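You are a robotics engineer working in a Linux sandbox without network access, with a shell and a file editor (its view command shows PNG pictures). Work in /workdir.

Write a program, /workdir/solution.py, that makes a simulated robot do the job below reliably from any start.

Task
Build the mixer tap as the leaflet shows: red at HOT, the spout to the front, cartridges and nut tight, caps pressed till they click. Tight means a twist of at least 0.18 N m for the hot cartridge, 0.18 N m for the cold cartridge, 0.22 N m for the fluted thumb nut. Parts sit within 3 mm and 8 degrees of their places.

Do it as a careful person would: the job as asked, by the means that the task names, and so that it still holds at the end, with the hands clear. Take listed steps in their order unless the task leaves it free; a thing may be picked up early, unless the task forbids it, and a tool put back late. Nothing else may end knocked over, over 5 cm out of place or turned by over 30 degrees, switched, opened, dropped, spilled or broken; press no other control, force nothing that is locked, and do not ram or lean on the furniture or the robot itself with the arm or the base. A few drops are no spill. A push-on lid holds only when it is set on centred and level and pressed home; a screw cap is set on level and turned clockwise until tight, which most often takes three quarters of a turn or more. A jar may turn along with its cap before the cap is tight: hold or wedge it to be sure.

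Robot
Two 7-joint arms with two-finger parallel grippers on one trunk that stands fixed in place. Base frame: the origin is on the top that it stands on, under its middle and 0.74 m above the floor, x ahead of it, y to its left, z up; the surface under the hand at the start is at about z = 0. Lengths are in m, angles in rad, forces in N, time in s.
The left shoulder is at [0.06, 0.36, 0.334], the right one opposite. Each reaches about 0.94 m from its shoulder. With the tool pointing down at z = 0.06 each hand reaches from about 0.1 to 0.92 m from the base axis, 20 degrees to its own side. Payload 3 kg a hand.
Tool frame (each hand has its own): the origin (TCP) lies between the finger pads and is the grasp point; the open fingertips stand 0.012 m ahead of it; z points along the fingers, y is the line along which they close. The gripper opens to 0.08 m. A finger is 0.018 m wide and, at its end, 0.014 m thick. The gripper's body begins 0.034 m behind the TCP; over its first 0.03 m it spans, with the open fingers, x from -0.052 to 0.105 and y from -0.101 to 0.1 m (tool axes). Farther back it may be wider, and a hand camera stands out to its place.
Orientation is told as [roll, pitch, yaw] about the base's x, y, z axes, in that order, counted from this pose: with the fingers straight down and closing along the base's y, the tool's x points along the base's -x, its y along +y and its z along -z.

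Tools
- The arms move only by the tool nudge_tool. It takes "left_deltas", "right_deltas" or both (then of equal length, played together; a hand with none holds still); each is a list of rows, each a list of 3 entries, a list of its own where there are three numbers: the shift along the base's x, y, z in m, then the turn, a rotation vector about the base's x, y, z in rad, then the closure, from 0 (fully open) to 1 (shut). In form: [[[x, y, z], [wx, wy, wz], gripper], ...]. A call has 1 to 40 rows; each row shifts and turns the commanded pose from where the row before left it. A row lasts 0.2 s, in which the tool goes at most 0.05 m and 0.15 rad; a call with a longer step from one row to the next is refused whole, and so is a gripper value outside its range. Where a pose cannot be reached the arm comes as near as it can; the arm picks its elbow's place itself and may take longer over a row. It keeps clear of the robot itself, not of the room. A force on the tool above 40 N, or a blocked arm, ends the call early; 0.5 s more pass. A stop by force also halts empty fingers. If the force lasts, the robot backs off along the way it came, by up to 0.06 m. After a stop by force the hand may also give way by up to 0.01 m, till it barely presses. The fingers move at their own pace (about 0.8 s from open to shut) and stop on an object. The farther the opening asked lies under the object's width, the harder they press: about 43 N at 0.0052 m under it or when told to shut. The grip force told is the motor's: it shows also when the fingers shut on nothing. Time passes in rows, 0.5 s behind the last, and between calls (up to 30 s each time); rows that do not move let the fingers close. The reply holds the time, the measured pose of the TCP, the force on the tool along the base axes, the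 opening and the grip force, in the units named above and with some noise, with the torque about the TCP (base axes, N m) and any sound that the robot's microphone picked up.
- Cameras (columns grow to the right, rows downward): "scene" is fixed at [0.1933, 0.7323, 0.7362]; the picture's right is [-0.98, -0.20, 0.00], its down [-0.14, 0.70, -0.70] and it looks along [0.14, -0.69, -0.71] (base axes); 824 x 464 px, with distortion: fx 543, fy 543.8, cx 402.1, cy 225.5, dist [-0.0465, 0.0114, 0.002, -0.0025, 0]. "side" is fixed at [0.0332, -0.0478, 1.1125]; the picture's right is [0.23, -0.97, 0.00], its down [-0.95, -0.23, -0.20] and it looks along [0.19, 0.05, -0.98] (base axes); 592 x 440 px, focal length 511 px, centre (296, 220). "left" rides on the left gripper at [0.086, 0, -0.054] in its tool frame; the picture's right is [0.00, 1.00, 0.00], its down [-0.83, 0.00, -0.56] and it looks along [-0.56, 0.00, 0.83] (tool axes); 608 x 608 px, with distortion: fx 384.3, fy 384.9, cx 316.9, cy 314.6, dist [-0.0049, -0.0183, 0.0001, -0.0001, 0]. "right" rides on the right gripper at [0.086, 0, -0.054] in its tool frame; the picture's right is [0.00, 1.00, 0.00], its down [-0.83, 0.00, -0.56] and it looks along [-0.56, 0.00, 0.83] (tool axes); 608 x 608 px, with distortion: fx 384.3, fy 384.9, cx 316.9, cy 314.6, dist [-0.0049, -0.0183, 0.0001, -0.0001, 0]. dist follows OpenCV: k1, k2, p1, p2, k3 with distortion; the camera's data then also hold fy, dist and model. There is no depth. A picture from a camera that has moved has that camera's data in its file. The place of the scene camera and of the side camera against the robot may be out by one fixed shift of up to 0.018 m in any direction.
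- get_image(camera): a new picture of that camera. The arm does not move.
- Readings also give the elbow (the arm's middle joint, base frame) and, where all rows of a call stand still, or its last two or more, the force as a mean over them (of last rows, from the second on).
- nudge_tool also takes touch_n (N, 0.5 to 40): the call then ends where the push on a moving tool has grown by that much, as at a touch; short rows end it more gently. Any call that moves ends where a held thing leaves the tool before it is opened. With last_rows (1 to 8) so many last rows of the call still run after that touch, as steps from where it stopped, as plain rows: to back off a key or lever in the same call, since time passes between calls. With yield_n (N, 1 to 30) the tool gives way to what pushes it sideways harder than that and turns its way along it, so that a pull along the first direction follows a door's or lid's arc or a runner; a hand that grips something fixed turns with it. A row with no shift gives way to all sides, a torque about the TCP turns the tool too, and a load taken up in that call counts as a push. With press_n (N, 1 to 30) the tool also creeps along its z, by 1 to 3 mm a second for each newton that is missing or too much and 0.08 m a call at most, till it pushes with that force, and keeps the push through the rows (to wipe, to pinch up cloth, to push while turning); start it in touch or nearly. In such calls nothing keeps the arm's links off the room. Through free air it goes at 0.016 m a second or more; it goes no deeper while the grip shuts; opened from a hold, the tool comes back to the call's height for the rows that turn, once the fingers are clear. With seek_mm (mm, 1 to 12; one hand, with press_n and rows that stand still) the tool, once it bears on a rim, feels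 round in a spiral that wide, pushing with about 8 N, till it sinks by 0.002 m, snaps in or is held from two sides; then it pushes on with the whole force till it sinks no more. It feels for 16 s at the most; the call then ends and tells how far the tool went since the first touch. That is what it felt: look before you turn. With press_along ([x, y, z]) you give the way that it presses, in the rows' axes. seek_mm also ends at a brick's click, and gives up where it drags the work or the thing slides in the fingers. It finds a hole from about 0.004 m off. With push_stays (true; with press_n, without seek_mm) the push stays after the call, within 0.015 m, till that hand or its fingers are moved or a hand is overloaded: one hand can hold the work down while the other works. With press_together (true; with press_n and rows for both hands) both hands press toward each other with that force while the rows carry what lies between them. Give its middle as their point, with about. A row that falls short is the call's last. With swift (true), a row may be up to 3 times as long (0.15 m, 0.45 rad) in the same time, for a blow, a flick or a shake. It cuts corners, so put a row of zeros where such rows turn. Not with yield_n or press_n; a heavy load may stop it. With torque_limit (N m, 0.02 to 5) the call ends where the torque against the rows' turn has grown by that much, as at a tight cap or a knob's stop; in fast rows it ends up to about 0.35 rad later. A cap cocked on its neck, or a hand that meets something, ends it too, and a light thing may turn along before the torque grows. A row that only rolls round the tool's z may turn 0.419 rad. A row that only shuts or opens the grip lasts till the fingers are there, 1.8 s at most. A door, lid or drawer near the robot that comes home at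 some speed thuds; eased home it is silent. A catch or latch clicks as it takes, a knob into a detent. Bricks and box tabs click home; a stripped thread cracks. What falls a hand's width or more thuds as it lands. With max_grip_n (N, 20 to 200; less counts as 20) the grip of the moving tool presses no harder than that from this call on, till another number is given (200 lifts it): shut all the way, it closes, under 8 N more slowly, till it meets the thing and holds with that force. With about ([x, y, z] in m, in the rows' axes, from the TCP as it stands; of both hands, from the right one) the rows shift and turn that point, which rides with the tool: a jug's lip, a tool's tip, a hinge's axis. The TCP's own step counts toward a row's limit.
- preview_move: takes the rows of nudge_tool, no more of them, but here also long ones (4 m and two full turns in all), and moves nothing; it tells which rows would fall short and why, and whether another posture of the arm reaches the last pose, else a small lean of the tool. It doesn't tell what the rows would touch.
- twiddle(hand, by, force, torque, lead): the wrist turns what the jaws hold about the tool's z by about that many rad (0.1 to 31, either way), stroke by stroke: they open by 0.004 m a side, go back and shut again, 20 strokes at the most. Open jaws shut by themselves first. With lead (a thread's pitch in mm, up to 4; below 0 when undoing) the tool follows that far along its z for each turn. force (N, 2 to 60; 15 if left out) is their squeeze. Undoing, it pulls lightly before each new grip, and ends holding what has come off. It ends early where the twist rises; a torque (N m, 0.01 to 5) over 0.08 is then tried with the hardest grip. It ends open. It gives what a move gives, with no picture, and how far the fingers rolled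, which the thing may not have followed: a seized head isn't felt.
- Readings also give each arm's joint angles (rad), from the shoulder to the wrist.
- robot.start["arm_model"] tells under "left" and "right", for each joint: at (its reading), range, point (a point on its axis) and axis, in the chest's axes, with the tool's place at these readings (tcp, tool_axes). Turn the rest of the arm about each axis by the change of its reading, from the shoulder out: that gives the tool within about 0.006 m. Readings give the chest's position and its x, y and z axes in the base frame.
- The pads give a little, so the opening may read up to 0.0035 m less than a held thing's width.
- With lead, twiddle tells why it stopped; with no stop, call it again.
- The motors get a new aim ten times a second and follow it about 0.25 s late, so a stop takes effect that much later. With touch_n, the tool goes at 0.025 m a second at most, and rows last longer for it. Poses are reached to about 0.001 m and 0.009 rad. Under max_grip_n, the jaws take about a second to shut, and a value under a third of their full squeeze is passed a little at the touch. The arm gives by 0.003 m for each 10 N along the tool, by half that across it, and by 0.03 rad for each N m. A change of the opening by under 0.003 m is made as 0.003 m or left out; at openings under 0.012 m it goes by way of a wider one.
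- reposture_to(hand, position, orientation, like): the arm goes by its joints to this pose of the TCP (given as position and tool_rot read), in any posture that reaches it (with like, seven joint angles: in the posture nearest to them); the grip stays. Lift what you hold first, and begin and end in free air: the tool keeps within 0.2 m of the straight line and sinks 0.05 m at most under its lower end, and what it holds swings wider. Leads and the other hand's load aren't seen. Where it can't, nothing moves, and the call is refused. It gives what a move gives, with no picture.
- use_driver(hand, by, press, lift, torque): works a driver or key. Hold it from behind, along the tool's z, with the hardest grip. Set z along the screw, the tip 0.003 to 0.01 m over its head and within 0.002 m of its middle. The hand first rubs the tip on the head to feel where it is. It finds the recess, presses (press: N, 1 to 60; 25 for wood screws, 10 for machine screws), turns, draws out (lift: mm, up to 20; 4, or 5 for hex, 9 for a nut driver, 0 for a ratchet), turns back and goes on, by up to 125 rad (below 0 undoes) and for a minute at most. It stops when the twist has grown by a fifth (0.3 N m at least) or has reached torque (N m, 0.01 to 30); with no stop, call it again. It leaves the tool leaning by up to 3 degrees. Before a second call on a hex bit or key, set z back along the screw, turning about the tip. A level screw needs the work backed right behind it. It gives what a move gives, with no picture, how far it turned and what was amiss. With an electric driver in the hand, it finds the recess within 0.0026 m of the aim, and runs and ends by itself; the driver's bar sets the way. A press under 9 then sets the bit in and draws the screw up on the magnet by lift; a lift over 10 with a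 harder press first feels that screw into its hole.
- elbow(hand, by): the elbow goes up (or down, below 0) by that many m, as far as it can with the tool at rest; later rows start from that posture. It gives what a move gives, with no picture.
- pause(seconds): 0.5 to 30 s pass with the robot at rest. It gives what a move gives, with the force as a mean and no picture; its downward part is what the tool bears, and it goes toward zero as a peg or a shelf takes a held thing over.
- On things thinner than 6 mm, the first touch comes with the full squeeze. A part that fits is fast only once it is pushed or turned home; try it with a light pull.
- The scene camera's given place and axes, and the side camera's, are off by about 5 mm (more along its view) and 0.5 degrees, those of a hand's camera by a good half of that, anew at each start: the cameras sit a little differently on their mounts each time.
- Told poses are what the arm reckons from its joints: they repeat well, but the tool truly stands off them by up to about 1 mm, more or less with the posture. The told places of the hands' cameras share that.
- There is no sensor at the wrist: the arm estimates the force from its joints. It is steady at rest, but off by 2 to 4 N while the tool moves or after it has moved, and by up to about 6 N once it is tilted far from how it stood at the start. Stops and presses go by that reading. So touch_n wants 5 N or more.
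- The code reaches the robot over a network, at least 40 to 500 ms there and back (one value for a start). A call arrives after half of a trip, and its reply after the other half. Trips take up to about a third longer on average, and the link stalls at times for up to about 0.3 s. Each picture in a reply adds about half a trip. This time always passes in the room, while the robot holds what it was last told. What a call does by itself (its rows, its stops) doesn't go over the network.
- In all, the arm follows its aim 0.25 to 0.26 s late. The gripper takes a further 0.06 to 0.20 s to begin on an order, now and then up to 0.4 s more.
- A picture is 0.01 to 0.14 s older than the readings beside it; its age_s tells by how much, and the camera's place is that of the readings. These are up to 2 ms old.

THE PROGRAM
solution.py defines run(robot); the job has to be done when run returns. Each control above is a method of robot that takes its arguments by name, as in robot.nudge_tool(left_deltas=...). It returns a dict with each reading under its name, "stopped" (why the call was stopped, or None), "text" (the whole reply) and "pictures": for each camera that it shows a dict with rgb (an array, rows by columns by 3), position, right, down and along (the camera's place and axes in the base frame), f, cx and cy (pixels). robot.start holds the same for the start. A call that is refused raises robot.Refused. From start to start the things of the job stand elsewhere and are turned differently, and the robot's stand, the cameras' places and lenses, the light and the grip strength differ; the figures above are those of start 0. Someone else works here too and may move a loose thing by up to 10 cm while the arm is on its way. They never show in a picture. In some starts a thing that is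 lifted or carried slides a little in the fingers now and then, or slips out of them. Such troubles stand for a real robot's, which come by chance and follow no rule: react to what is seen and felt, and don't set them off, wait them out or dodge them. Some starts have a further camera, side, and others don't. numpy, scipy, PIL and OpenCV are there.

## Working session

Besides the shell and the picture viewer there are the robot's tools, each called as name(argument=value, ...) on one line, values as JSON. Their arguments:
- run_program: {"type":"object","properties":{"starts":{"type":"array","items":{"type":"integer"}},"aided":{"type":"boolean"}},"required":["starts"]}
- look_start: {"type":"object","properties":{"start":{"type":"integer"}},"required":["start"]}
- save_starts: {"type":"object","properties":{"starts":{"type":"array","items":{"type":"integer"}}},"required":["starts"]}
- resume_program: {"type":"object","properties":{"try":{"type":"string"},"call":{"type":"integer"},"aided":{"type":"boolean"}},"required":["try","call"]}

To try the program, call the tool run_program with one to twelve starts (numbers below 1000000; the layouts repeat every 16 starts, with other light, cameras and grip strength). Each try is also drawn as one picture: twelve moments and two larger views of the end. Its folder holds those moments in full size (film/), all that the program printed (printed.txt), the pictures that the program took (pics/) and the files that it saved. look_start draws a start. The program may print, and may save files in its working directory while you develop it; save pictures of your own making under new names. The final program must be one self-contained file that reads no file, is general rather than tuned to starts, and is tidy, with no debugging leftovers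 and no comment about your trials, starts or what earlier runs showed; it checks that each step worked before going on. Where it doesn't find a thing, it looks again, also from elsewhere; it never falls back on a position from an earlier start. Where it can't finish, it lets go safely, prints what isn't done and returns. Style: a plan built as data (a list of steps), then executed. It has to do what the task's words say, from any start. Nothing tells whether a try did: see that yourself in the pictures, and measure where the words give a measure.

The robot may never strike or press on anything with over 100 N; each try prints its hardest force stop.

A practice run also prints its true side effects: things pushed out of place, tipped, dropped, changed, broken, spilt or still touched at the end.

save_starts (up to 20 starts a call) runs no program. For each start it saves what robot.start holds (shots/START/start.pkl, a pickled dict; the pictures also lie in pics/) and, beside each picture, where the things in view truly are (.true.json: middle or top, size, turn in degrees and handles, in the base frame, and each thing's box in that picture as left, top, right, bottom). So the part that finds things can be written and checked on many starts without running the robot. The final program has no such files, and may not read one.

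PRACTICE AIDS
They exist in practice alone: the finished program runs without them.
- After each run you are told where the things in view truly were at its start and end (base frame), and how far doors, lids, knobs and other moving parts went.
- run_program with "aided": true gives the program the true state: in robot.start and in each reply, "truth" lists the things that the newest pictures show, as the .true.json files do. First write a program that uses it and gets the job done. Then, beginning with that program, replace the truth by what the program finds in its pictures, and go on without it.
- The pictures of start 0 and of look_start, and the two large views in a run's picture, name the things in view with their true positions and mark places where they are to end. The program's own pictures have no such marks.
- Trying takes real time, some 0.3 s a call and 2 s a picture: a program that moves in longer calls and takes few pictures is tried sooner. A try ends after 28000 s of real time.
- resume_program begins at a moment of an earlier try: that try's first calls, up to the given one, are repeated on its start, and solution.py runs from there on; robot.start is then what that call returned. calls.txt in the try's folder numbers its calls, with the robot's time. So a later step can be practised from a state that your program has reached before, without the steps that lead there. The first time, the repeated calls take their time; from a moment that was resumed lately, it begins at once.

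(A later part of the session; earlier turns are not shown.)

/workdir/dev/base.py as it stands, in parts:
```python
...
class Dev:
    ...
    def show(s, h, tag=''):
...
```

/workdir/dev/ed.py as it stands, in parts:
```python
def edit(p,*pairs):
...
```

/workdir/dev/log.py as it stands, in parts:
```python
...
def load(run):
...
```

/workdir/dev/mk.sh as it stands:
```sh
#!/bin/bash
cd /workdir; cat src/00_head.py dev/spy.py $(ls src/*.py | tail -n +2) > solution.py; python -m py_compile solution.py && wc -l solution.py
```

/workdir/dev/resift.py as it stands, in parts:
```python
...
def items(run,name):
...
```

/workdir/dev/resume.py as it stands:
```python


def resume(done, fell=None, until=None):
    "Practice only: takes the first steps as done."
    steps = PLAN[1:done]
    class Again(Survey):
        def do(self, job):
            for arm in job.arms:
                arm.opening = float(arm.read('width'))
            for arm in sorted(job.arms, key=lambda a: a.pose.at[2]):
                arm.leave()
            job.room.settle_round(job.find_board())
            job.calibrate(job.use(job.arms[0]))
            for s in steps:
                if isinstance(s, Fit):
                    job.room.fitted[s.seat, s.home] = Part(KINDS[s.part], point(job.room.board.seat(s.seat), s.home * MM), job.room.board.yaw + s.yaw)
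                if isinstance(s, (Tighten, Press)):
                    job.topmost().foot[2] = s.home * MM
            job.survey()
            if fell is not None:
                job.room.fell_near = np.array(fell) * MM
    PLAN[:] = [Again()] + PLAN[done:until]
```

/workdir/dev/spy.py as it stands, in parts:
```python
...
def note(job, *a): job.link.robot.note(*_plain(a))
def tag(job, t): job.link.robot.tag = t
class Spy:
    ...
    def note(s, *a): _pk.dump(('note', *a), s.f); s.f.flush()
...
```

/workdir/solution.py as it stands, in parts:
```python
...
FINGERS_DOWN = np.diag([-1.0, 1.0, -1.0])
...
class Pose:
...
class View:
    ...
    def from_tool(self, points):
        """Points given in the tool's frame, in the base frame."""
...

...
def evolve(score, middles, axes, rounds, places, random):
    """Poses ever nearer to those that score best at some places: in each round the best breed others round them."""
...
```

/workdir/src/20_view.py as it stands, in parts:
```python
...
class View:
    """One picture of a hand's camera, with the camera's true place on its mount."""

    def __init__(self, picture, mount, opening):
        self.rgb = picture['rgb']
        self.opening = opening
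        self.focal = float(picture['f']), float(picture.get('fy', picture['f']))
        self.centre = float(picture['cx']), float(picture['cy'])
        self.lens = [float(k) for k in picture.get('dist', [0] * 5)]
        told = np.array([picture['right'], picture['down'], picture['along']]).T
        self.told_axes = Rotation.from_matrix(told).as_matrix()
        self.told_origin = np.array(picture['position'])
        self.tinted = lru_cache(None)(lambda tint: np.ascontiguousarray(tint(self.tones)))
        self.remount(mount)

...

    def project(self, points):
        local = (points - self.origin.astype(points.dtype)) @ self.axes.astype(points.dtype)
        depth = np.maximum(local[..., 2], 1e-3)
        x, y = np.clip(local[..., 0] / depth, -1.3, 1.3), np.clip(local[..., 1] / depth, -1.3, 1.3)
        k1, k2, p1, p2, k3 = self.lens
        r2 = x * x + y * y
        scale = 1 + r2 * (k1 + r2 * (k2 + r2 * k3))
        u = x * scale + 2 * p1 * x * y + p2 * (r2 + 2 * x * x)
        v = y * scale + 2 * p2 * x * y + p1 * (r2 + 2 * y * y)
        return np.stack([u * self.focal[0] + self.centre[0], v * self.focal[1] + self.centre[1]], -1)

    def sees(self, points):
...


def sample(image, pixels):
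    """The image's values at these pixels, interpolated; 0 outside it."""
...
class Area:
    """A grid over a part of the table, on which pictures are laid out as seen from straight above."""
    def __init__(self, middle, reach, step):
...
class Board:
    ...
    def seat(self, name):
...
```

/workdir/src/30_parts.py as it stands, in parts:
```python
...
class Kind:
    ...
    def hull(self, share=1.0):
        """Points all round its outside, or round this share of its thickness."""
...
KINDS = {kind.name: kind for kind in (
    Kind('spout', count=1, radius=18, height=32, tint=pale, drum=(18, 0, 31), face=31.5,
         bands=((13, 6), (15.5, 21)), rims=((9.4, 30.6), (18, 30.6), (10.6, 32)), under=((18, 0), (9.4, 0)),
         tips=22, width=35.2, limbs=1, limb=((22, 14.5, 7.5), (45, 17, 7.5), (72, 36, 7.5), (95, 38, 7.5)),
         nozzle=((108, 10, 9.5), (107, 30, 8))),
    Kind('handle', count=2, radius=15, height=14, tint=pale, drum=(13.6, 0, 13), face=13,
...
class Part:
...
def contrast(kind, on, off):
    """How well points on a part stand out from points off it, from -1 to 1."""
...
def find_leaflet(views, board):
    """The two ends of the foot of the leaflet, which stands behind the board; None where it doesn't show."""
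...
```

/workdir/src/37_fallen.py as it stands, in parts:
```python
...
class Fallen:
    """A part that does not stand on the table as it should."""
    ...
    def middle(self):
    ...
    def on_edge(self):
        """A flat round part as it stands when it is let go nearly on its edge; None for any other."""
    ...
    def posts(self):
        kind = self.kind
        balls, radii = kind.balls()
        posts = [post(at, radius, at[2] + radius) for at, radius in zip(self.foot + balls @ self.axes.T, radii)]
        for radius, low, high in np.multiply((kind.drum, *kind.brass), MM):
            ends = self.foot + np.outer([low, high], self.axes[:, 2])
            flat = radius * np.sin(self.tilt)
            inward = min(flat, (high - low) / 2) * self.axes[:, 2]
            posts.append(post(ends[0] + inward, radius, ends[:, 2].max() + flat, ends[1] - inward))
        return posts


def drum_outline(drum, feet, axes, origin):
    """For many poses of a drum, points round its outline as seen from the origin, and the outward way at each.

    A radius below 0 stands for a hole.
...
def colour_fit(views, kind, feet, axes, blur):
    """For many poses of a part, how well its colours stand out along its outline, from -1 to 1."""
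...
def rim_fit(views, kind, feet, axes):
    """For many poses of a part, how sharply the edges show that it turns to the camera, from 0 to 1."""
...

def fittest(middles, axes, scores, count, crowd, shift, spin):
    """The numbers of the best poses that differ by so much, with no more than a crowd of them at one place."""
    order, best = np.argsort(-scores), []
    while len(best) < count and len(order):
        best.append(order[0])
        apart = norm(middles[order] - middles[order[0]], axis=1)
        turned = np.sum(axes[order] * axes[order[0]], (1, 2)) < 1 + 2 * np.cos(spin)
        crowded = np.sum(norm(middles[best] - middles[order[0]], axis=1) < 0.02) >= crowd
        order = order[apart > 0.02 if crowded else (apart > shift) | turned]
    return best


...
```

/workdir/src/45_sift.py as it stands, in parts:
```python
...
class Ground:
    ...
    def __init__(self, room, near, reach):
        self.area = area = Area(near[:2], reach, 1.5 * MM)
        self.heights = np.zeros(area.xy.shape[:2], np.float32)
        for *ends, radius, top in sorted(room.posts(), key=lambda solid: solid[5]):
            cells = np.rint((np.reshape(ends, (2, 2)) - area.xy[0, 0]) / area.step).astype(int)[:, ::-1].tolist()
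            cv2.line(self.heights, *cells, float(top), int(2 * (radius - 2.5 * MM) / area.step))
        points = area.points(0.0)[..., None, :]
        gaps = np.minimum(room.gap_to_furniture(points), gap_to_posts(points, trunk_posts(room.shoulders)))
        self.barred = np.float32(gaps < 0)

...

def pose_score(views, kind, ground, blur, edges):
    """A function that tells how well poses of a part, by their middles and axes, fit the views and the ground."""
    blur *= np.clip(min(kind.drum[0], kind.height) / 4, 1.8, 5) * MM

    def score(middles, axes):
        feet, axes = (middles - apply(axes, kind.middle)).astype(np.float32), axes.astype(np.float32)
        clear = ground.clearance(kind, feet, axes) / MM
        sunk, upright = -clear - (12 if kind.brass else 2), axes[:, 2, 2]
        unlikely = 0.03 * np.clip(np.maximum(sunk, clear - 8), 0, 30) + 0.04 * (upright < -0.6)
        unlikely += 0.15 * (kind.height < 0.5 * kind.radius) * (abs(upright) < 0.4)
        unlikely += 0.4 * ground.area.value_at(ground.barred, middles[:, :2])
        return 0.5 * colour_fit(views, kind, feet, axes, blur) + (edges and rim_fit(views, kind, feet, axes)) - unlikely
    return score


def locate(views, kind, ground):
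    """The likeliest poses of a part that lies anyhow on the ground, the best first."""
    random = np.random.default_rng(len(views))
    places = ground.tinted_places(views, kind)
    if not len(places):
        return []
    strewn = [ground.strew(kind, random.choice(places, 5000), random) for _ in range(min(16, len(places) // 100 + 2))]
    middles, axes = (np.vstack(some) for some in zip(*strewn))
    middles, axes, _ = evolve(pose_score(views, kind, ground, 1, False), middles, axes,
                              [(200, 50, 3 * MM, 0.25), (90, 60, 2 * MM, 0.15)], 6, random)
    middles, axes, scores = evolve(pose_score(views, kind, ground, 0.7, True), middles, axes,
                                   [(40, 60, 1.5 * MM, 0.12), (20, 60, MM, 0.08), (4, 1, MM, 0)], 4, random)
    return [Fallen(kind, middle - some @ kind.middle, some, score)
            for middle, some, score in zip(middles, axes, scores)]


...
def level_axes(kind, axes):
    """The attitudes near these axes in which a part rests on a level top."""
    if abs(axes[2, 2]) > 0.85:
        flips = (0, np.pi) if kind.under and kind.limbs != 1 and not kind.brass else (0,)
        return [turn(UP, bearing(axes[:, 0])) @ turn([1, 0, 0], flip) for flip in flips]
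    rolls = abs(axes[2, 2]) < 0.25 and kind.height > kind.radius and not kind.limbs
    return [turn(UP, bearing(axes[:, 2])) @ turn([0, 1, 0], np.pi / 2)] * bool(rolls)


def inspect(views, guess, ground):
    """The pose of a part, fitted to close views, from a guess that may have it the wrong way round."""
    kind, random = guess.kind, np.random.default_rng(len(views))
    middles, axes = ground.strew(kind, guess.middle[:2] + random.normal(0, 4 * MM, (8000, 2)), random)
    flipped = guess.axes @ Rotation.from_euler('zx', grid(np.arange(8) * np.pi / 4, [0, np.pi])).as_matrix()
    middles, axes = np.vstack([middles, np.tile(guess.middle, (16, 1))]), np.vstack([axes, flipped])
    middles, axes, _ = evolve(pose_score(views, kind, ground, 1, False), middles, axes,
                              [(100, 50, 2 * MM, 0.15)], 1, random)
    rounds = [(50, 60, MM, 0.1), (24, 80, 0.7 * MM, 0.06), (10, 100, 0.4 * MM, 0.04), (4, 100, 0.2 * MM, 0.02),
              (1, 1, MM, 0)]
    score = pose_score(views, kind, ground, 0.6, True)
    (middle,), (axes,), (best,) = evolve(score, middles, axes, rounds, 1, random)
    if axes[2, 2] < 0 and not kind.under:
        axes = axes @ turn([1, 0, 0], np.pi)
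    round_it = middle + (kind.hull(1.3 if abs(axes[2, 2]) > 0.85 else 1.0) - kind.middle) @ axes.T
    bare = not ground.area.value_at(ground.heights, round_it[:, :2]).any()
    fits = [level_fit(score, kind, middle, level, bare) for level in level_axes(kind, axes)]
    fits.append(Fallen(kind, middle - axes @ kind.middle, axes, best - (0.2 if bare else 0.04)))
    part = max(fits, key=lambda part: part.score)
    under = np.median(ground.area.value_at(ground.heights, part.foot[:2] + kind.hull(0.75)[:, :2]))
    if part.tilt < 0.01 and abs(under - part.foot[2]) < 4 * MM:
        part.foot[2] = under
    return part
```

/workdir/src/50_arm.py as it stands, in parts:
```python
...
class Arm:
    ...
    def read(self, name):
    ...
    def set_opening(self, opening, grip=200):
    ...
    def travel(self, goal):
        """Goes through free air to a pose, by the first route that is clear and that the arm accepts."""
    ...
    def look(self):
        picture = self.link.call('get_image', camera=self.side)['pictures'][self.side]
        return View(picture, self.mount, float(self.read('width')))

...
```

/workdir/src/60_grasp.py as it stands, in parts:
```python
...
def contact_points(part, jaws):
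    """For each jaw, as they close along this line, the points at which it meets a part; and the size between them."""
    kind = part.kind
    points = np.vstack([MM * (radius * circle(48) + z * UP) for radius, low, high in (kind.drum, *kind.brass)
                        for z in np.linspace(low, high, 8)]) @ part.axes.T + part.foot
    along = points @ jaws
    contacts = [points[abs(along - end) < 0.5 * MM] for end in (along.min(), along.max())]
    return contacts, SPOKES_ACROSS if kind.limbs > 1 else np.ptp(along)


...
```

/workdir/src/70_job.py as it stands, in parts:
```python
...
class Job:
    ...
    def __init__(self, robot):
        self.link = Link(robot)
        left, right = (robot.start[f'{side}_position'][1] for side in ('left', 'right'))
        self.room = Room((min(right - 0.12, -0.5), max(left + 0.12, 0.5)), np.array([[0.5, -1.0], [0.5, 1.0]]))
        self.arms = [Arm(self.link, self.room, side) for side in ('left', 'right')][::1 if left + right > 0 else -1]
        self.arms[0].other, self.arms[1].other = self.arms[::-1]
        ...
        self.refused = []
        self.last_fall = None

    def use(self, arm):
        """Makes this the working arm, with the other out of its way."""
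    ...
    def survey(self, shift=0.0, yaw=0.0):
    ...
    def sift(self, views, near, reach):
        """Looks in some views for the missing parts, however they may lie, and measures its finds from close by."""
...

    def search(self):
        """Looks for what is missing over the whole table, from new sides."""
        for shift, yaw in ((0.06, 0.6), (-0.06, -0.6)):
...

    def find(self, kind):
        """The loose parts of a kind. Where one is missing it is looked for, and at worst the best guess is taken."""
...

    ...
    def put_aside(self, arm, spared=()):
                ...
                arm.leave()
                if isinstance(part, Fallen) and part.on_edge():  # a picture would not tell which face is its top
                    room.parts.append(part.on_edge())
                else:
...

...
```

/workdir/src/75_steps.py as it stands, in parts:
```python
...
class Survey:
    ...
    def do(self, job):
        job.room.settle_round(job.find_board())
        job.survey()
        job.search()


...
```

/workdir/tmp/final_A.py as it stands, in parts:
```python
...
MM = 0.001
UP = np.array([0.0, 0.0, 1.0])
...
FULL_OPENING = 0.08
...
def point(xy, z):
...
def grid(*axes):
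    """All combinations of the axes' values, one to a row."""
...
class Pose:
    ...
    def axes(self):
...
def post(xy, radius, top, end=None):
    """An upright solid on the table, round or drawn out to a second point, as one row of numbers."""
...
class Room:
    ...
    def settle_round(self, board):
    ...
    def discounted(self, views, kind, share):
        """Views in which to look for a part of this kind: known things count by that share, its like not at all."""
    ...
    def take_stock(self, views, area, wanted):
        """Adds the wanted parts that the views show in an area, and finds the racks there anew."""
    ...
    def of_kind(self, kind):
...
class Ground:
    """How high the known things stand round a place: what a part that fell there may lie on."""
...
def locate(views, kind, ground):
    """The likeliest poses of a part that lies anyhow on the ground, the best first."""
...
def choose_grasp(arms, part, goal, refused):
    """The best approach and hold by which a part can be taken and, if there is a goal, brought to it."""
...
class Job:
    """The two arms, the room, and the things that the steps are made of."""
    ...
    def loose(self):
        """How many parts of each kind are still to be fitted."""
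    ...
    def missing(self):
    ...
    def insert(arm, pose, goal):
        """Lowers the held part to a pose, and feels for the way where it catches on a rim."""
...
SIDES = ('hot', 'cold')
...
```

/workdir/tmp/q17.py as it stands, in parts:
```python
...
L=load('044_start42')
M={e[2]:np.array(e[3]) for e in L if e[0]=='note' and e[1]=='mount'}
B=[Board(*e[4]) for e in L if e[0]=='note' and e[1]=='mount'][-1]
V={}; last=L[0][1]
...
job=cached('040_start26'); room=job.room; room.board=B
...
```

```bash
cd /workdir && cp -r src tmp/src044 && cat > tmp/e.py <<'EOF'
import sys; sys.path.insert(0,'dev')
from ed import edit
edit('20_view.py',('''    def project(self, points):
''','''    def since(self, earlier):
        """The same view, in which only that stands out which an earlier view from the same place did not show."""
        rays = grid([-0.4, 0.4], [-0.4, 0.4], [1]) @ self.axes.T
        corners = np.float32(self.origin - rays * self.origin[2] / rays[:, 2:])
        warp = cv2.getPerspectiveTransform(earlier.project(corners), self.project(corners))

        def new(tint):
            now, before = (view.tinted(tint) - np.median(view.tinted(tint)) for view in (self, earlier))
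            before = cv2.warpPerspective(before, warp, before.shape[::-1], borderValue=9)
            return np.clip(np.minimum(now, now - maximum_filter(before, 3)), 0, None)

        view = copy(self)
        view.tinted = lru_cache(None)(new)
        return view

    def project(self, points):
'''))
EOF
python tmp/e.py; bash dev/mk.sh
cat > tmp/q20.py <<'EOF'
import sys,glob,json; sys.path.insert(0,'tmp')
from q17 import *
O=[]
for f in sorted(glob.glob('runs/042_start42/pics/0[0-5]*.json')):
    c=json.load(open(f)); s=f.split('_')[-1][:-5]
    if s in M and '000' not in f: c['rgb']=cv2.imread(f[:-4]+'png')[:,:,::-1]; O.append(View(c,M[s],0.08))
pairs=[(v,o) for n,v in V.items() if n<58 for o in O if norm(v.origin-o.origin)<0.006 and norm(v.axes-o.axes)<0.05]
print(len(pairs))
room.parts=[]; room.racks=[]; room.leaflet=find_leaflet([o for v,o in pairs],B)
room.take_stock([v for v,o in pairs],Area([.33,B.xy[1]],(.36,.66),1.5*MM),job.loose()); print([k.name for k in job.missing()])
C=room.discounted([v.since(o) for v,o in pairs],None,0)
g=Ground(room,[0.33,B.xy[1]],(0.36,0.66))
for name in KINDS:
    k=KINDS[name]
    print(name,[(round(float(f.score),2),(f.middle*1e3).round().tolist(),round(np.degrees(f.tilt))) for f in locate(room.discounted(C,k,0.5),k,g)],flush=True)
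ims=[np.hstack([cv2.resize(np.clip(c.tinted(t)*c.unhidden/0.15,0,1)*255,(304,304),interpolation=cv2.INTER_AREA) for c in C[:6]]) for t in (dark,pale,red,blue)]
cv2.imwrite('tmp/a.png',np.vstack(ims))
EOF
OMP_NUM_THREADS=1 python tmp/q20.py
```

```text
2521 solution.py
13
['seal']
spout [(0.16, [327.0, 25.0, 36.0], 97), (0.14, [343.0, 20.0, 58.0], 123), (0.14, [325.0, -106.0, 37.0], 91), (0.14, [340.0, -45.0, 46.0], 77)]
handle [(0.19, [334.0, 21.0, 31.0], 122), (0.15, [333.0, -133.0, 32.0], 29), (0.11, [319.0, -138.0, 46.0], 64), (0.11, [343.0, -113.0, 38.0], 35)]
hot cartridge []
cold cartridge [(0.09, [380.0, -254.0, 17.0], 85), (0.07, [381.0, -266.0, 39.0], 25)]
flange [(0.17, [336.0, 20.0, 32.0], 64), (0.11, [324.0, -129.0, 22.0], 25), (0.09, [321.0, 33.0, 24.0], 54)]
slip ring [(0.22, [328.0, -140.0, 26.0], 66), (0.2, [330.0, 15.0, 26.0], 115)]
seal [(0.33, [439.0, -166.0, 14.0], 32), (0.23, [444.0, -145.0, 11.0], 58), (0.17, [456.0, -158.0, 1.0], 6), (0.13, [458.0, -185.0, 13.0], 57)]
bell [(0.12, [349.0, -3.0, 46.0], 114), (0.12, [346.0, -26.0, 96.0], 80), (0.09, [359.0, -108.0, 60.0], 56), (0.09, [354.0, -33.0, 42.0], 88)]
bush [(0.23, [329.0, 20.0, 19.0], 110), (0.18, [329.0, -133.0, 19.0], 70), (0.15, [694.0, 437.0, 9.0], 85), (0.13, [346.0, -114.0, 42.0], 26)]
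red cap []
blue cap []
nut [(0.2, [341.0, -34.0, 36.0], 121), (0.19, [338.0, 1.0, 31.0], 123), (0.19, [335.0, 24.0, 27.0], 122), (0.17, [322.0, -118.0, 33.0], 73)][ WARN:0@63.685] global loadsave.cpp:1063 imwrite_ Unsupported depth image for selected encoder is fallbacked to CV_8U.
```

View /workdir/tmp/a.png

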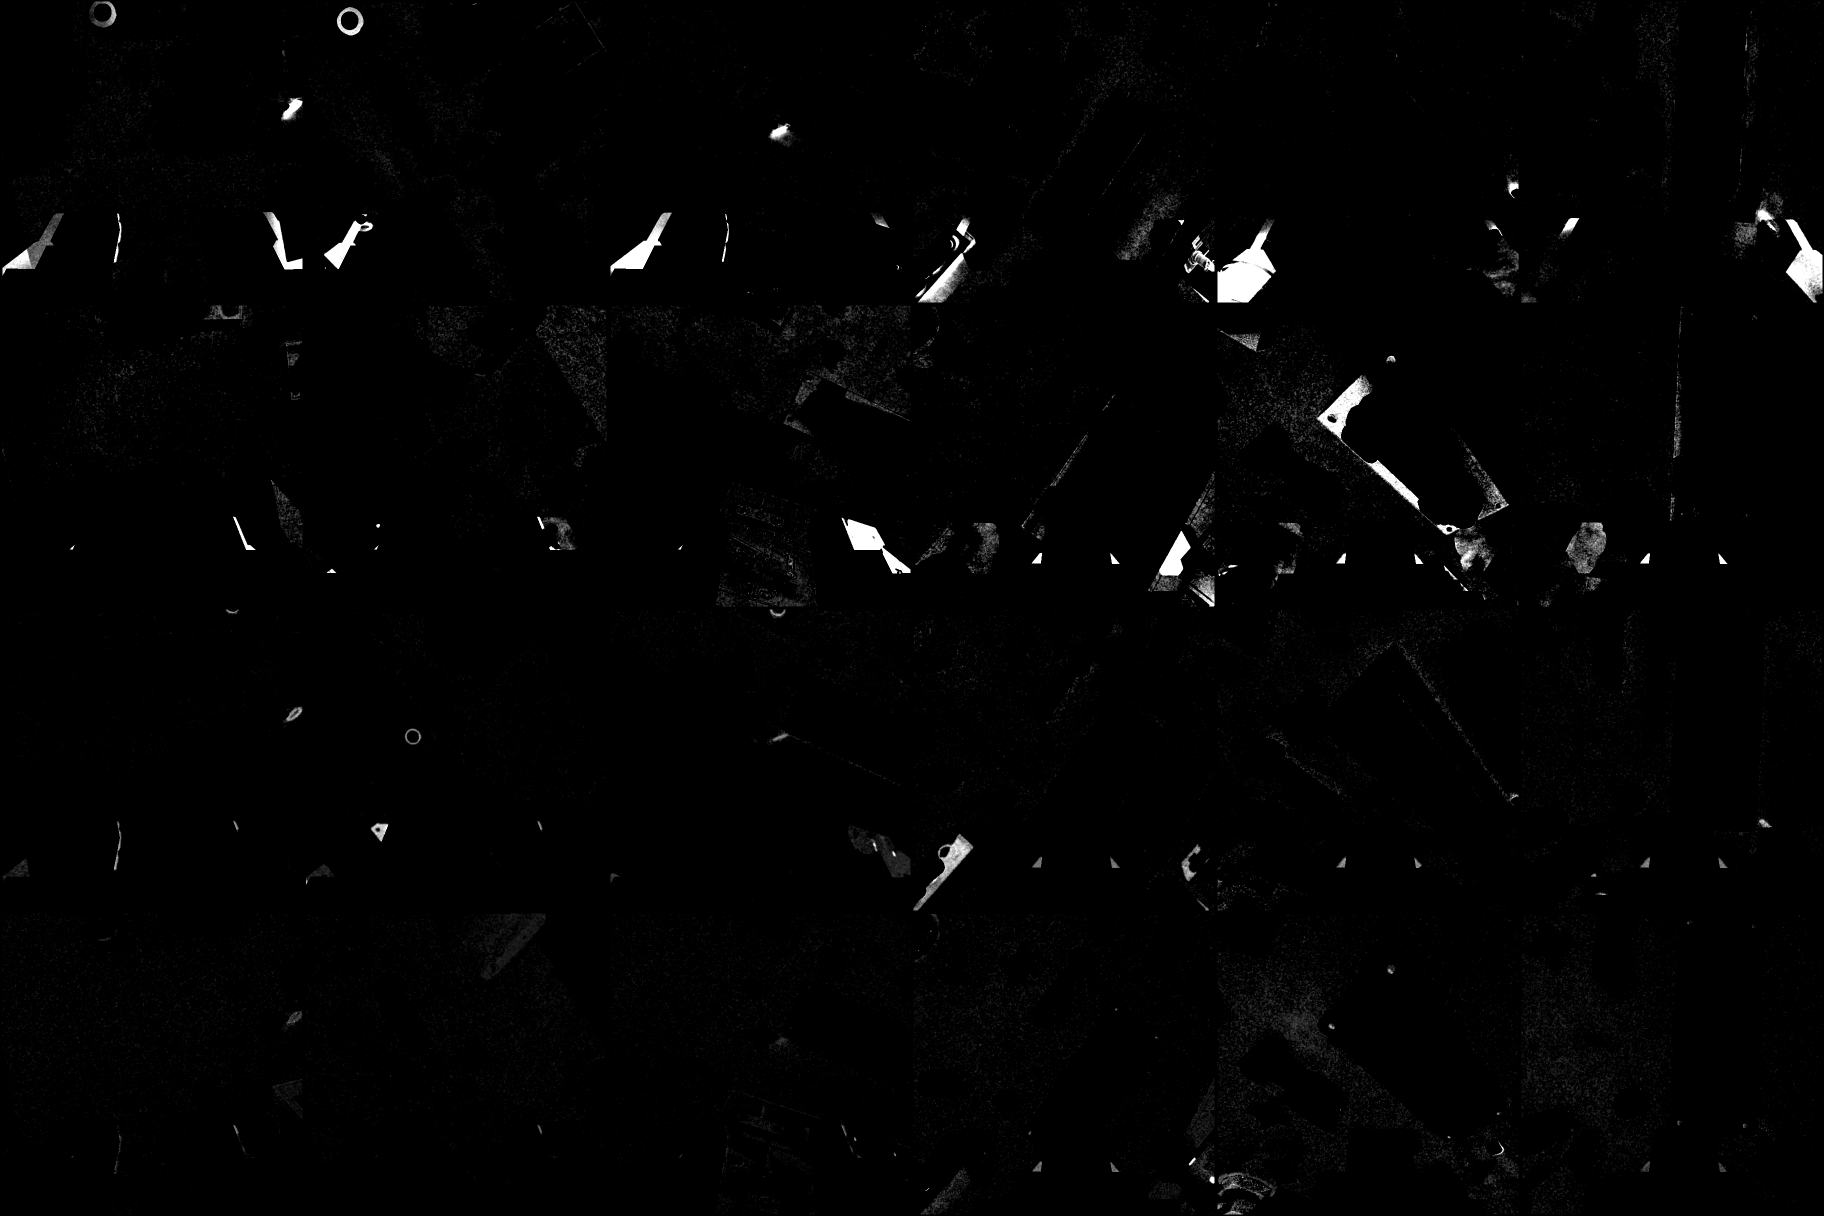

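```bash
cd /workdir && cat > tmp/q21.py <<'EOF'
import sys,glob,json; sys.path.insert(0,'tmp')
from q17 import *
O=[]
for f in sorted(glob.glob('runs/042_start42/pics/0[0-5]*.json')):
    c=json.load(open(f)); s=f.split('_')[-1][:-5]
    if s in M and '000' not in f: c['rgb']=cv2.imread(f[:-4]+'png')[:,:,::-1]; O.append(View(c,M[s],0.08))
print(len(O),[round(o.origin[2],2) for o in O])
for e in L:
    if e[0]=='note' and e[1]=='sift':
        name,gs,s,mid,tilt,foot,axes=e[2:9]; k=KINDS[name]
        f=np.float32(foot)[None]; a=np.float32(axes)[None]
        vs=[o for o in O if o.sees(np.array(mid)) and o.origin[2]>0.18]
        cf=[float(colour_fit([o],k,f,a,1.8*MM)[0]) for o in vs]
        print(name,f'{s:.2f}',(np.array(mid)*1e3).round(),round(tilt),'mean %.2f q75 %.2f max %.2f'%(np.mean(cf),np.percentile(cf,75),max(cf)),np.round(cf,2))
EOF
OMP_NUM_THREADS=1 python tmp/q21.py
```

```text
22 [np.float64(0.43), np.float64(0.33), np.float64(0.21), np.float64(0.25), np.float64(0.21), np.float64(0.21), np.float64(0.21), np.float64(0.38), np.float64(0.38), np.float64(0.38), np.float64(0.38), np.float64(0.33), np.float64(0.21), np.float64(0.25), np.float64(0.21), np.float64(0.23), np.float64(0.21), np.float64(0.37), np.float64(0.37), np.float64(0.37), np.float64(0.37), np.float64(0.37)]
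cold cartridge 0.87 [ 238. -312.   34.] 0 mean 0.53 q75 0.54 max 0.68 [0.48 0.49 0.45 0.68]
seal 0.56 [ 264. -251.   16.] 55 mean 0.33 q75 0.44 max 0.59 [0.45 0.59 0.49 0.14 0.25 0.28 0.41 0.25 0.36 0.11]
seal 0.58 [ 246. -260.   21.] 27 mean 0.30 q75 0.40 max 0.81 [0.44 0.24 0.1  0.19 0.81 0.01 0.14 0.38 0.4 ]
seal 0.57 [539.   7.  14.] 66 mean 0.03 q75 0.13 max 0.17 [-0.21 -0.08  0.17  0.13  0.04  0.07  0.12]
seal 0.60 [424. -38.  15.] 66 mean 0.05 q75 0.14 max 0.26 [ 0.15  0.25 -0.08  0.12  0.26 -0.02  0.09  0.19  0.09 -0.18  0.17  0.01 -0.08 -0.07  0.09 -0.18  0.13 -0.07]
seal 0.55 [424. -70.  16.] 65 mean 0.12 q75 0.20 max 0.41 [ 0.28  0.3   0.13  0.34  0.41 -0.03  0.07  0.18  0.05 -0.1   0.19 -0.   -0.13  0.02  0.17  0.09  0.21 -0.07]
seal 0.49 [ 425. -117.   14.] 66 mean 0.08 q75 0.20 max 0.32 [ 0.21  0.29 -0.09  0.32  0.32 -0.04 -0.03 -0.   -0.06  0.2   0.01 -0.06 -0.02  0.06  0.14]
seal 0.46 [ 438. -163.   12.] 60 mean 0.07 q75 0.13 max 0.30 [ 0.04  0.09  0.01  0.17  0.01  0.3  -0.08  0.14 -0.07  0.1 ]
seal 0.53 [ 264. -252.   17.] 54 mean 0.29 q75 0.39 max 0.55 [0.41 0.55 0.52 0.17 0.23 0.25 0.33 0.13 0.25 0.06]
seal 0.75 [ 264. -301.   17.] 86 mean 0.13 q75 0.26 max 0.26 [ 0.26  0.26  0.13  0.26 -0.04  0.17  0.06 -0.04]
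seal 0.45 [ 261. -275.   20.] 66 mean 0.18 q75 0.23 max 0.32 [0.18 0.17 0.15 0.24 0.19 0.32 0.06 0.23 0.08]
seal 0.47 [ 442. -163.   16.] 75 mean -0.04 q75 0.00 max 0.00 [-0.04 -0.04 -0.14  0.    0.    0.   -0.01 -0.09 -0.01]
seal 0.52 [ 264. -252.   18.] 57 mean 0.23 q75 0.31 max 0.49 [0.31 0.48 0.49 0.12 0.31 0.16 0.26 0.02 0.12 0.03]
seal 0.53 [ 264. -252.   17.] 57 mean 0.24 q75 0.31 max 0.48 [0.31 0.48 0.47 0.11 0.25 0.2  0.29 0.1  0.16 0.02]
seal 0.71 [ 261. -332.   20.] 90 mean 0.11 q75 0.07 max 0.43 [ 0.43  0.06 -0.03  0.07  0.04]
```

```bash
cd /workdir && cat > tmp/q22.py <<'EOF'
import sys,glob,json; sys.path.insert(0,'tmp')
from q17 import *
fk=F(); fk.start=L[0][1]; job=Job(fk); room=job.room; room.settle_round(B)
for a in job.arms: a.board=B
T=[v for n,v in V.items() if n<58 and v.origin[2]>0.35]
room.leaflet=find_leaflet(T,B)
for s in SIDES: room.fitted[s,24]=Part(KINDS['flange'],point(B.seat(s),0.024))
room.fitted['hot',46]=Part(KINDS['seal'],point(B.seat('hot'),0.046))
room.take_stock(T,Area([.33,B.xy[1]],(.36,.66),1.5*MM),job.loose()); print([k.name for k in job.missing()],room.leaflet)
for e in L:
    if e[0]=='note' and e[1]=='sift':
        name,gs,s,mid,tilt,foot,axes=e[2:9]; k=KINDS[name]
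        if norm(np.array(mid)[:2]-[.442,-.162])<0.02:
            p=Fallen(k,np.array(foot),np.array(axes)); room.parts.append(p)
            w,h=choose_grasp(job.arms,p,None,[]); print(np.round(mid,3),tilt,np.round(axes,2)[:,2],w and (w.arm.side,w.pose,w.cost,h.across,h.tilt)); room.parts.remove(p)
EOF
OMP_NUM_THREADS=1 python tmp/q22.py; python dev/crop.py 044_start42 150 160 442,-162,15 2>&1 | tail -3; head -20 dev/crop.py
```

```text
[] [[ 0.568 -0.209]
 [ 0.528  0.205]]
[ 0.438 -0.163  0.012] 59.646065 [-0.44 -0.74  0.51] None
[ 0.442 -0.163  0.016] 75.47641 [0.74 0.62 0.25] None
import sys; sys.path.insert(0,'/workdir/dev')
from log import *
def crops(run,a,b,at,half=70,size=280,cols=5):
    G=code(); L=load(run); out=[]
    for e,side,p,st in shots(L):
        if a<=e[1]<=b:
            v=G['View'](p,np.zeros(6),0.05); u=v.project(np.array(at,float))
            if not(0<u[0]<608 and 0<u[1]<608): continue
            im=cv2.resize(cv2.getRectSubPix(p['rgb'],(2*half,2*half),tuple(map(float,u))),(size,size),interpolation=cv2.INTER_CUBIC)[:,:,::-1].copy()
            cv2.putText(im,str(e[1]),(3,15),0,0.5,(0,255,255)); out.append(im)
    out+=[out[0]*0]*(-len(out)%cols)
    cv2.imwrite('/workdir/tmp/a.png',np.vstack([np.hstack(out[i:i+cols]) for i in range(0,len(out),cols)]))
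if __name__=='__main__': crops(sys.argv[1],int(sys.argv[2]),int(sys.argv[3]),[float(x)/1e3 for x in sys.argv[4].split(',')],*map(int,sys.argv[5:]))
```

```bash
cd /workdir && python dev/crop.py 044_start42 140 200 442,-162,15 60 2>&1 | tail -3
```

```text
(no output)
```

View /workdir/tmp/a.png

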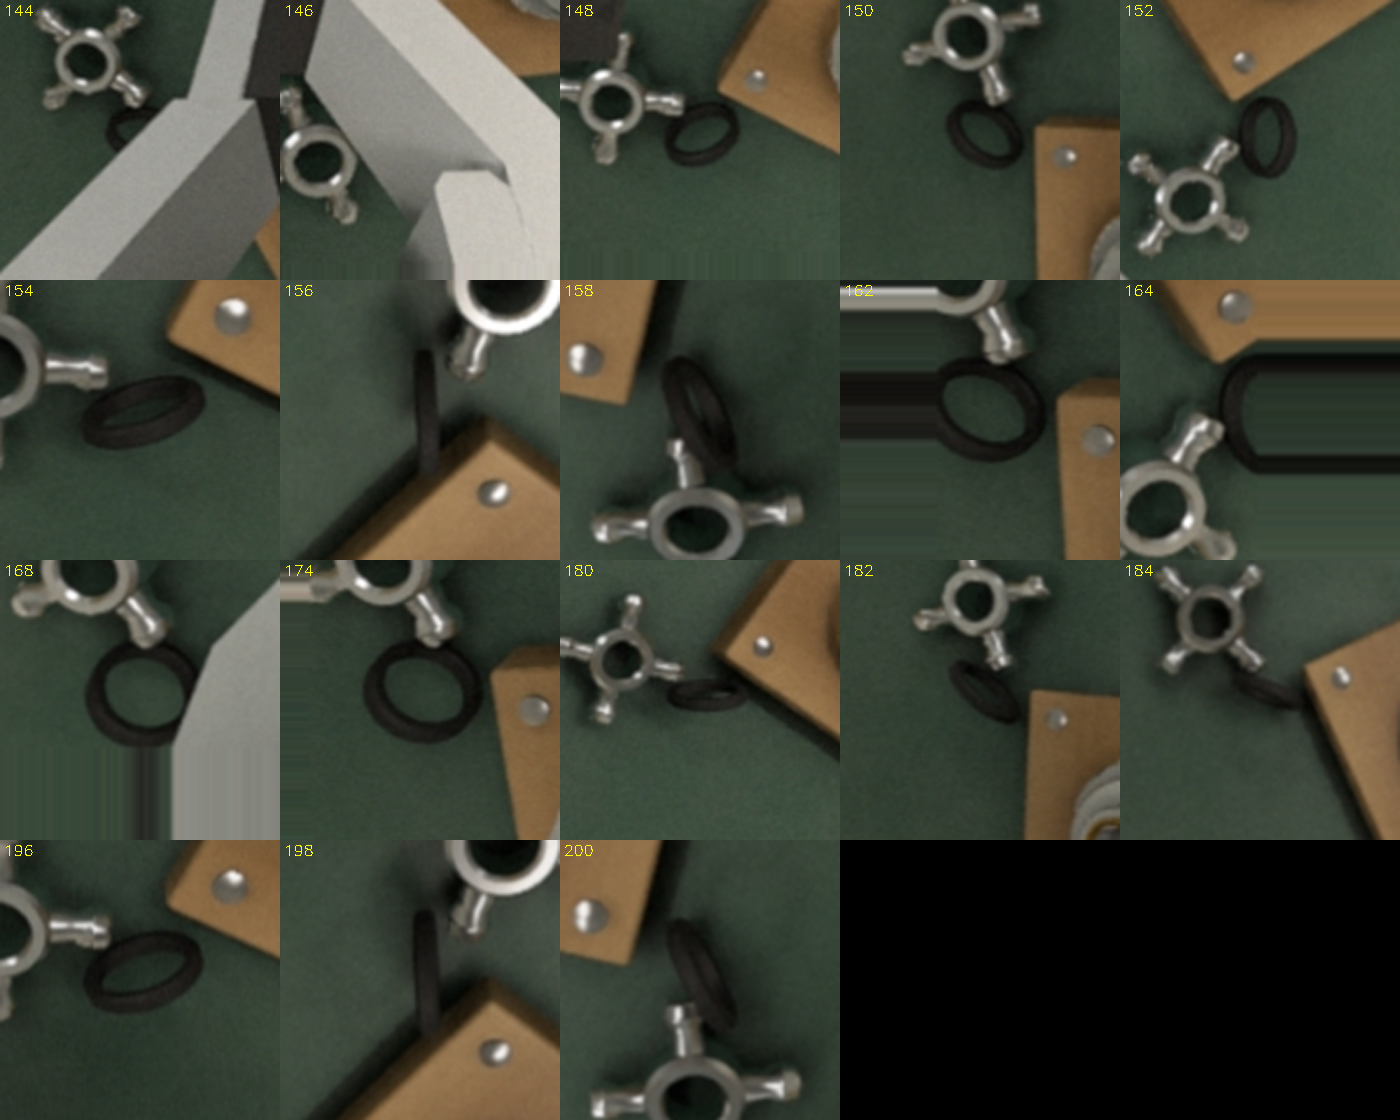

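```bash
cd /workdir && cat > tmp/e.py <<'EOF'
import sys; sys.path.insert(0,'dev')
from ed import edit
edit('20_view.py',('''    def __init__(self, picture, mount, opening):
        self.rgb = picture['rgb']
        self.opening = opening
''','''    def __init__(self, picture, mount, opening, arm=None, pose=None):
        self.rgb = picture['rgb']
        self.opening, self.arm, self.pose = opening, arm, pose
'''))
edit('50_arm.py',("return View(picture, self.mount, float(self.read('width')))","return View(picture, self.mount, float(self.read('width')), self, self.pose)"))
edit('37_fallen.py',('''            flat = radius * np.sin(self.tilt)
            inward = min(flat, (high - low) / 2) * self.axes[:, 2]
            posts.append(post(ends[0] + inward, radius, ends[:, 2].max() + flat, ends[1] - inward))
''','''            flat = radius * np.sin(self.tilt)
            top, inward = ends[:, 2].max() + flat, min(flat, (high - low) / 2) * self.axes[:, 2]
            if kind.hole and self.on_edge():
                thin = kind.height / 2 * MM
                aside = (radius - thin) * np.cross(UP, self.axes[:, 2])
                posts.append(post(self.middle - aside, thin, top, self.middle + aside))
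            else:
                posts.append(post(ends[0] + inward, radius, top, ends[1] - inward))
'''),('''def fittest(middles''','''def newness(changes, part):
    """How plainly views of what has changed show a part as new; below 0 where they show its place as it was."""
    points, total, weight = part.foot + part.kind.hull(0.9) @ part.axes.T, 0, 8
    for view in changes:
        pixels = view.project(points)
        seen, new = sample(view.unhidden, pixels), sample(maximum_filter(view.tinted(part.kind.tint), 3), pixels)
        total, weight = total + seen @ (contrast(part.kind, new, 0) - 0.3), weight + seen.sum()
    return total / weight


def fittest(middles'''))
edit('45_sift.py',("    rolls = abs(axes[2, 2]) < 0.25 and kind.height > kind.radius and not kind.limbs\n",
"    rolls = abs(axes[2, 2]) < 0.3 and (kind.height > kind.radius or kind.hole) and not kind.limbs\n"),
("int(2 * (radius - 2.5 * MM) / area.step))","max(1, int(2 * (radius - 2.5 * MM) / area.step)))"))
edit('70_job.py',("        self.last_fall = None\n\n    def use","        self.first_views = []\n        self.last_fall = None\n\n    def use"),
(("    def search(self):","    def find(self"),'''    def look_again(self):
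        """Views of what has changed between the known things since the first survey."""
        changes = []
        for earlier in self.first_views:
            with suppress(OutOfReach):
                arm = self.use(earlier.arm)
                arm.travel(earlier.pose)
                arm.set_opening(FULL_OPENING)
                changes.append(arm.look().since(earlier))
        return self.room.discounted(changes, None, 0)

    def search(self):
        """Looks for what is missing over the whole table: from new sides, and then among what has changed."""
        table = [0.33, self.room.board.xy[1]], (0.36, 0.66)
        for shift, yaw in ((0.06, 0.6), (-0.06, -0.6)):
            if self.missing():
                self.sift(self.survey(shift, yaw), *table)
        if self.missing():
            tag(self, 'again')
            changes = self.look_again()
            self.sift(changes, *table)
            for part in self.room.doubtful:
                note(self, 'new', part.kind.name, part.score, newness(changes, part), part.middle)
                part.score += 0.7 * newness(changes, part)

'''))
edit('75_steps.py',('''        job.survey()
        job.search()
''','''        views = job.survey()
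        job.search()
        job.first_views = [] if job.missing() else views
'''))
EOF
python tmp/e.py; bash dev/mk.sh
cat > tmp/q23.py <<'EOF'
import sys,glob,json; sys.path.insert(0,'tmp')
from q17 import *
fk=F(); fk.start=L[0][1]; job=Job(fk); room=job.room; room.settle_round(B)
for a in job.arms: a.board=B
T=[v for n,v in V.items() if n<58 and v.origin[2]>0.35]
room.leaflet=find_leaflet(T,B)
for s in SIDES: room.fitted[s,24]=Part(KINDS['flange'],point(B.seat(s),0.024))
room.fitted['hot',46]=Part(KINDS['seal'],point(B.seat('hot'),0.046))
room.take_stock(T,Area([.33,B.xy[1]],(.36,.66),1.5*MM),job.loose()); print([(p.foot,p.score) for p in room.of_kind(k)])
room.parts=[p for p in room.parts if p.kind is not k]
O=[]
for f in sorted(glob.glob('runs/042_start42/pics/0[0-5]*.json')):
    c=json.load(open(f)); s=f.split('_')[-1][:-5]
    if s in M and '000' not in f: c['rgb']=cv2.imread(f[:-4]+'png')[:,:,::-1]; O.append(View(c,M[s],0.08))
pairs=[(v,o) for v in T for o in O if norm(v.origin-o.origin)<0.006 and norm(v.axes-o.axes)<0.05]
C=room.discounted([v.since(o) for v,o in pairs],None,0); print(len(C))
for c,(v,o) in zip(C,pairs): c.unhidden=c.unhidden*o.unhidden
g=Ground(room,[0.33,B.xy[1]],(0.36,0.66))
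G_=locate(room.discounted(C,k,0.5),k,g)
print([(round(float(f.score),2),(f.middle*1e3).round().tolist(),round(np.degrees(f.tilt))) for f in G_])
for e in L:
    if e[0]=='note' and e[1]=='sift' and e[2]=='seal':
        name,gs,s,mid,tilt,foot,axes=e[2:9]; p=Fallen(k,np.array(foot),np.array(axes))
        print(f'{s:.2f}',np.round(mid,3),round(tilt),'new %.2f'%newness(C,p))
for ns in ((154,156,158),(196,198,200)):
    close=[V[n] for n in ns]
    p=inspect(room.discounted(close,k,0.9),G_[0],g); s=pose_score(room.discounted(close,k,0.5),k,g,0.6,True)(p.middle[None],p.axes[None])[0]
    room.parts.append(p); w,h=choose_grasp(job.arms,p,None,[]); room.parts.remove(p)
    print(p.middle,np.degrees(p.tilt),p.axes[:,2],s,newness(C,p),w and (w.arm.side,w.pose,w.cost,h.across,h.tilt))
    f=np.float32(p.foot)[None]; a=np.float32(p.axes)[None]
    print([ (colour_fit([v],k,f,a,1.08*MM),rim_fit([v],k,f,a)) for v in close])
EOF
OMP_NUM_THREADS=1 python tmp/q23.py
```

```text
2557 solution.py
[(array([ 0.243, -0.257,  0.024]), 0.5971061587333679)]
7
[(0.3, [439.0, -166.0, 13.0], 32), (0.22, [422.0, -156.0, 17.0], 11), (0.19, [445.0, -146.0, 12.0], 127), (0.14, [464.0, -170.0, 12.0], 65)]
0.56 [ 0.264 -0.251  0.016] 55 new -0.27
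0.58 [ 0.246 -0.26   0.021] 27 new -0.26
0.57 [0.539 0.007 0.014] 66 new -0.22
0.60 [ 0.424 -0.038  0.015] 66 new -0.26
0.55 [ 0.424 -0.07   0.016] 65 new -0.26
0.49 [ 0.425 -0.117  0.014] 66 new -0.26
0.46 [ 0.438 -0.163  0.012] 60 new 0.35
0.53 [ 0.264 -0.252  0.017] 54 new -0.27
0.75 [ 0.264 -0.301  0.017] 86 new -0.26
0.45 [ 0.261 -0.275  0.02 ] 66 new -0.27
0.47 [ 0.442 -0.163  0.016] 75 new 0.56
0.52 [ 0.264 -0.252  0.018] 57 new -0.27
0.53 [ 0.264 -0.252  0.017] 57 new -0.27
0.71 [ 0.261 -0.332  0.02 ] 90 new -0.25
[ 0.438 -0.164  0.013] 66.14996 [-0.459 -0.791  0.404] 0.472476020562545 0.26956907 None
[(array([0.441], dtype=float32), array([0.282])), (array([0.296], dtype=float32), array([0.281])), (array([0.367], dtype=float32), array([0.287]))]
[ 0.443 -0.161  0.015] 90.0 [-0.723 -0.691  0.   ] 0.4723129159273085 0.6026643 ('right', Pose(at=array([ 0.441, -0.16 ,  0.024]), yaw=np.float64(-0.8077168938683532), lean=np.float64(0.65)), np.float64(0.9704032283869277), np.float64(0.001500000000000029), np.float64(1.5707963267948966))
[(array([0.5], dtype=float32), array([0.374])), (array([0.339], dtype=float32), array([0.391])), (array([0.397], dtype=float32), array([0.391]))]
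```

```bash
cd /workdir && cat > tmp/e.py <<'EOF'
import sys; sys.path.insert(0,'dev')
from ed import edit
edit('45_sift.py',('''def pose_score(views, kind, ground, blur, edges):
    """A function that tells how well poses of a part, by their middles and axes, fit the views and the ground."""
''','''def pose_score(views, kind, ground, blur, edges, doubt=0.15):
    """A function that tells how well poses of a part, by their middles and axes, fit the views and the ground.

    A flat part on its edge is doubted, since any line looks like one.
    """
'''),("unlikely += 0.15 * (kind.height","unlikely += doubt * (kind.height"),
('''    middles, axes, _ = evolve(pose_score(views, kind, ground, 1, False), middles, axes,
                              [(100''','''    middles, axes, _ = evolve(pose_score(views, kind, ground, 1, False, 0.03), middles, axes,
                              [(100'''),
("    score = pose_score(views, kind, ground, 0.6, True)\n","    score = pose_score(views, kind, ground, 0.6, True, 0.03)\n"))
edit('60_grasp.py',("else np.ptp(along)\n","else max(np.ptp(along), bool(kind.hole) * kind.height * MM)\n"))
edit('70_job.py',("                if isinstance(part, Fallen) and part.on_edge():  # a picture would not tell which face is its top\n",
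"                if isinstance(part, Fallen) and kind.under and part.on_edge():  # no picture tells which face is its top\n"))
EOF
python tmp/e.py; bash dev/mk.sh; OMP_NUM_THREADS=1 python tmp/q23.py | tail -4 | cut -c1-250
cat >> dev/resume.py <<'EOF'


def old_views(job, run):
    import glob, json
    out = []
    for f in sorted(glob.glob(f'/workdir/runs/{run}/pics/0[0-5]*.json'))[1:]:
        c = json.load(open(f)); arm = next((a for a in job.arms if f.endswith(a.side + '.json')), None)
        if arm and '/000' not in f and 0.35 < c['position'][2] < 0.41:
            c['rgb'] = cv2.imread(f[:-4] + 'png')[:, :, ::-1]
            v = View(c, arm.mount, 0.08, arm); at = v.from_tool(np.zeros(3))
            _, lean, yaw = Rotation.from_matrix((v.from_tool(np.eye(3)) - at).T @ FINGERS_DOWN).as_euler('xyz')
            v.pose = Pose(at, yaw, lean); out.append(v)
    return out
EOF
sed -i 's/^def resume(done, fell=None, until=None):/def resume(done, fell=None, until=None, run=None):/; s/^            job.survey()$/            job.survey()\n            job.first_views = old_views(job, run); print(len(job.first_views), "old views")/' dev/resume.py
bash dev/mk.sh; cat dev/resume.py >> solution.py; echo "resume(5,(380,-100,60),7,'042_start42')" >> solution.py; tail -22 solution.py | head -8
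```

```text
2560 solution.py
[ 0.443 -0.161  0.015] 90.0 [-0.718 -0.696  0.   ] 0.4512215211152183 0.5892822 ('right', Pose(at=array([ 0.442, -0.161,  0.026]), yaw=np.float64(-0.8004866422164998), lean=np.float64(0.92)), np.float64(0.7484674698602279), 0.0055, np.float64(1.57079
[(array([0.495], dtype=float32), array([0.335])), (array([0.266], dtype=float32), array([0.39])), (array([0.394], dtype=float32), array([0.455]))]
[ 0.443 -0.161  0.015] 90.0 [-0.726 -0.688  0.   ] 0.4722601510958142 0.60178435 ('right', Pose(at=array([ 0.447, -0.166,  0.028]), yaw=np.float64(-0.8118968685481209), lean=np.float64(0.0)), np.float64(0.6293384031549688), 0.0055, np.float64(1.57079
[(array([0.503], dtype=float32), array([0.375])), (array([0.353], dtype=float32), array([0.381])), (array([0.399], dtype=float32), array([0.386]))]
2560 solution.py
                    job.room.fitted[s.seat, s.home] = Part(KINDS[s.part], point(job.room.board.seat(s.seat), s.home * MM), job.room.board.yaw + s.yaw)
                if isinstance(s, (Tighten, Press)):
                    job.topmost().foot[2] = s.home * MM
            job.survey()
            job.first_views = old_views(job, run); print(len(job.first_views), "old views")
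            if fell is not None:
                job.room.fell_near = np.array(fell) * MM
    PLAN[:] = [Again()] + PLAN[done:until]
```

resume_program(try="042_start42", call=145, aided=true)

```text
start 42: the program ran to its end; ended at 2253 s after 1006 calls; force stops 0; side effects: none; picture: runs/045_start42/film.png
truly, at the start (base frame, m): wide flange middle [0.229, 0.339, 0.005], turned 174.0 degrees; seal ring middle [0.317, 0.31, 0.027], turned -74.0 degrees; bell shroud middle [0.23, 0.2, 0.022], turned 17.0 degrees; spindle bush middle [0.219, -0.057, 0.006], turned 94.0 degrees; cross handle middle [0.152, 0.062, 0.007], turned -163.0 degrees; slip ring middle [0.347, 0.206, 0.027], turned -74.0 degrees; wide flange middle [0.226, -0.486, 0.005], turned -173.0 degrees; seal ring middle [0.244, -0.258, 0.027], turned -97.0 degrees; bell shroud middle [0.168, -0.169, 0.022], turned -162.0 degrees; spindle bush middle [0.455, -0.385, 0.006], turned 38.0 degrees; cross handle middle [0.45, -0.198, 0.007], turned 111.0 degrees; slip ring middle [0.232, -0.365, 0.027], turned -97.0 degrees; swivel spout middle [0.24, 0.067, 0.023], turned -1.0 degrees; hot cartridge middle [0.332, 0.258, 0.034], turned -74.0 degrees; index cap middle [0.409, 0.228, 0.006], turned -35.0 degrees; cold cartridge middle [0.238, -0.311, 0.034], turned -97.0 degrees
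truly, at the end (base frame, m): wide flange middle [0.37, 0.047, 0.029], turned -125.0 degrees; seal ring middle [0.37, 0.048, 0.049], turned -140.0 degrees; bell shroud middle [0.23, 0.2, 0.022], turned 17.0 degrees; spindle bush middle [0.219, -0.057, 0.006], turned 94.0 degrees; cross handle middle [0.152, 0.062, 0.007], turned -163.0 degrees; slip ring middle [0.347, 0.206, 0.027], turned -74.0 degrees; wide flange middle [0.37, -0.109, 0.029], turned -153.0 degrees; seal ring middle [0.442, -0.159, 0.015], turned -46.0 degrees; bell shroud middle [0.168, -0.169, 0.022], turned -162.0 degrees; spindle bush middle [0.455, -0.385, 0.006], turned 38.0 degrees; cross handle middle [0.45, -0.198, 0.007], turned 111.0 degrees; slip ring middle [0.232, -0.365, 0.027], turned -97.0 degrees; swivel spout middle [0.24, 0.067, 0.023], turned -1.0 degrees; hot cartridge middle [0.332, 0.258, 0.034], turned -74.0 degrees; index cap middle [0.409, 0.228, 0.006], turned -35.0 degrees; cold cartridge middle [0.291, -0.571, 0.028], turned -110.0 degrees
9 old views
While trying to set the seal on the cold seat: the jaws did not close on the seal as they should.
While trying to set the seal on the cold seat: the seal is not where it was.
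While trying to set the seal on the cold seat: the jaws did not close on the seal as they should.
While trying to set the seal on the cold seat: the jaws did not close on the seal as they should.
While trying to set the seal on the cold seat: the seal is not where it was.
While trying to set the seal on the cold seat: the jaws did not close on the seal as they should.
While trying to set the seal on the cold seat: the seal is not where it was.
While trying to set the seal on the cold seat: the jaws did not close on the seal as they should.
Not done: set the seal on the cold seat; centre the seal on the cold seat.
real 1631 cpu 449
```

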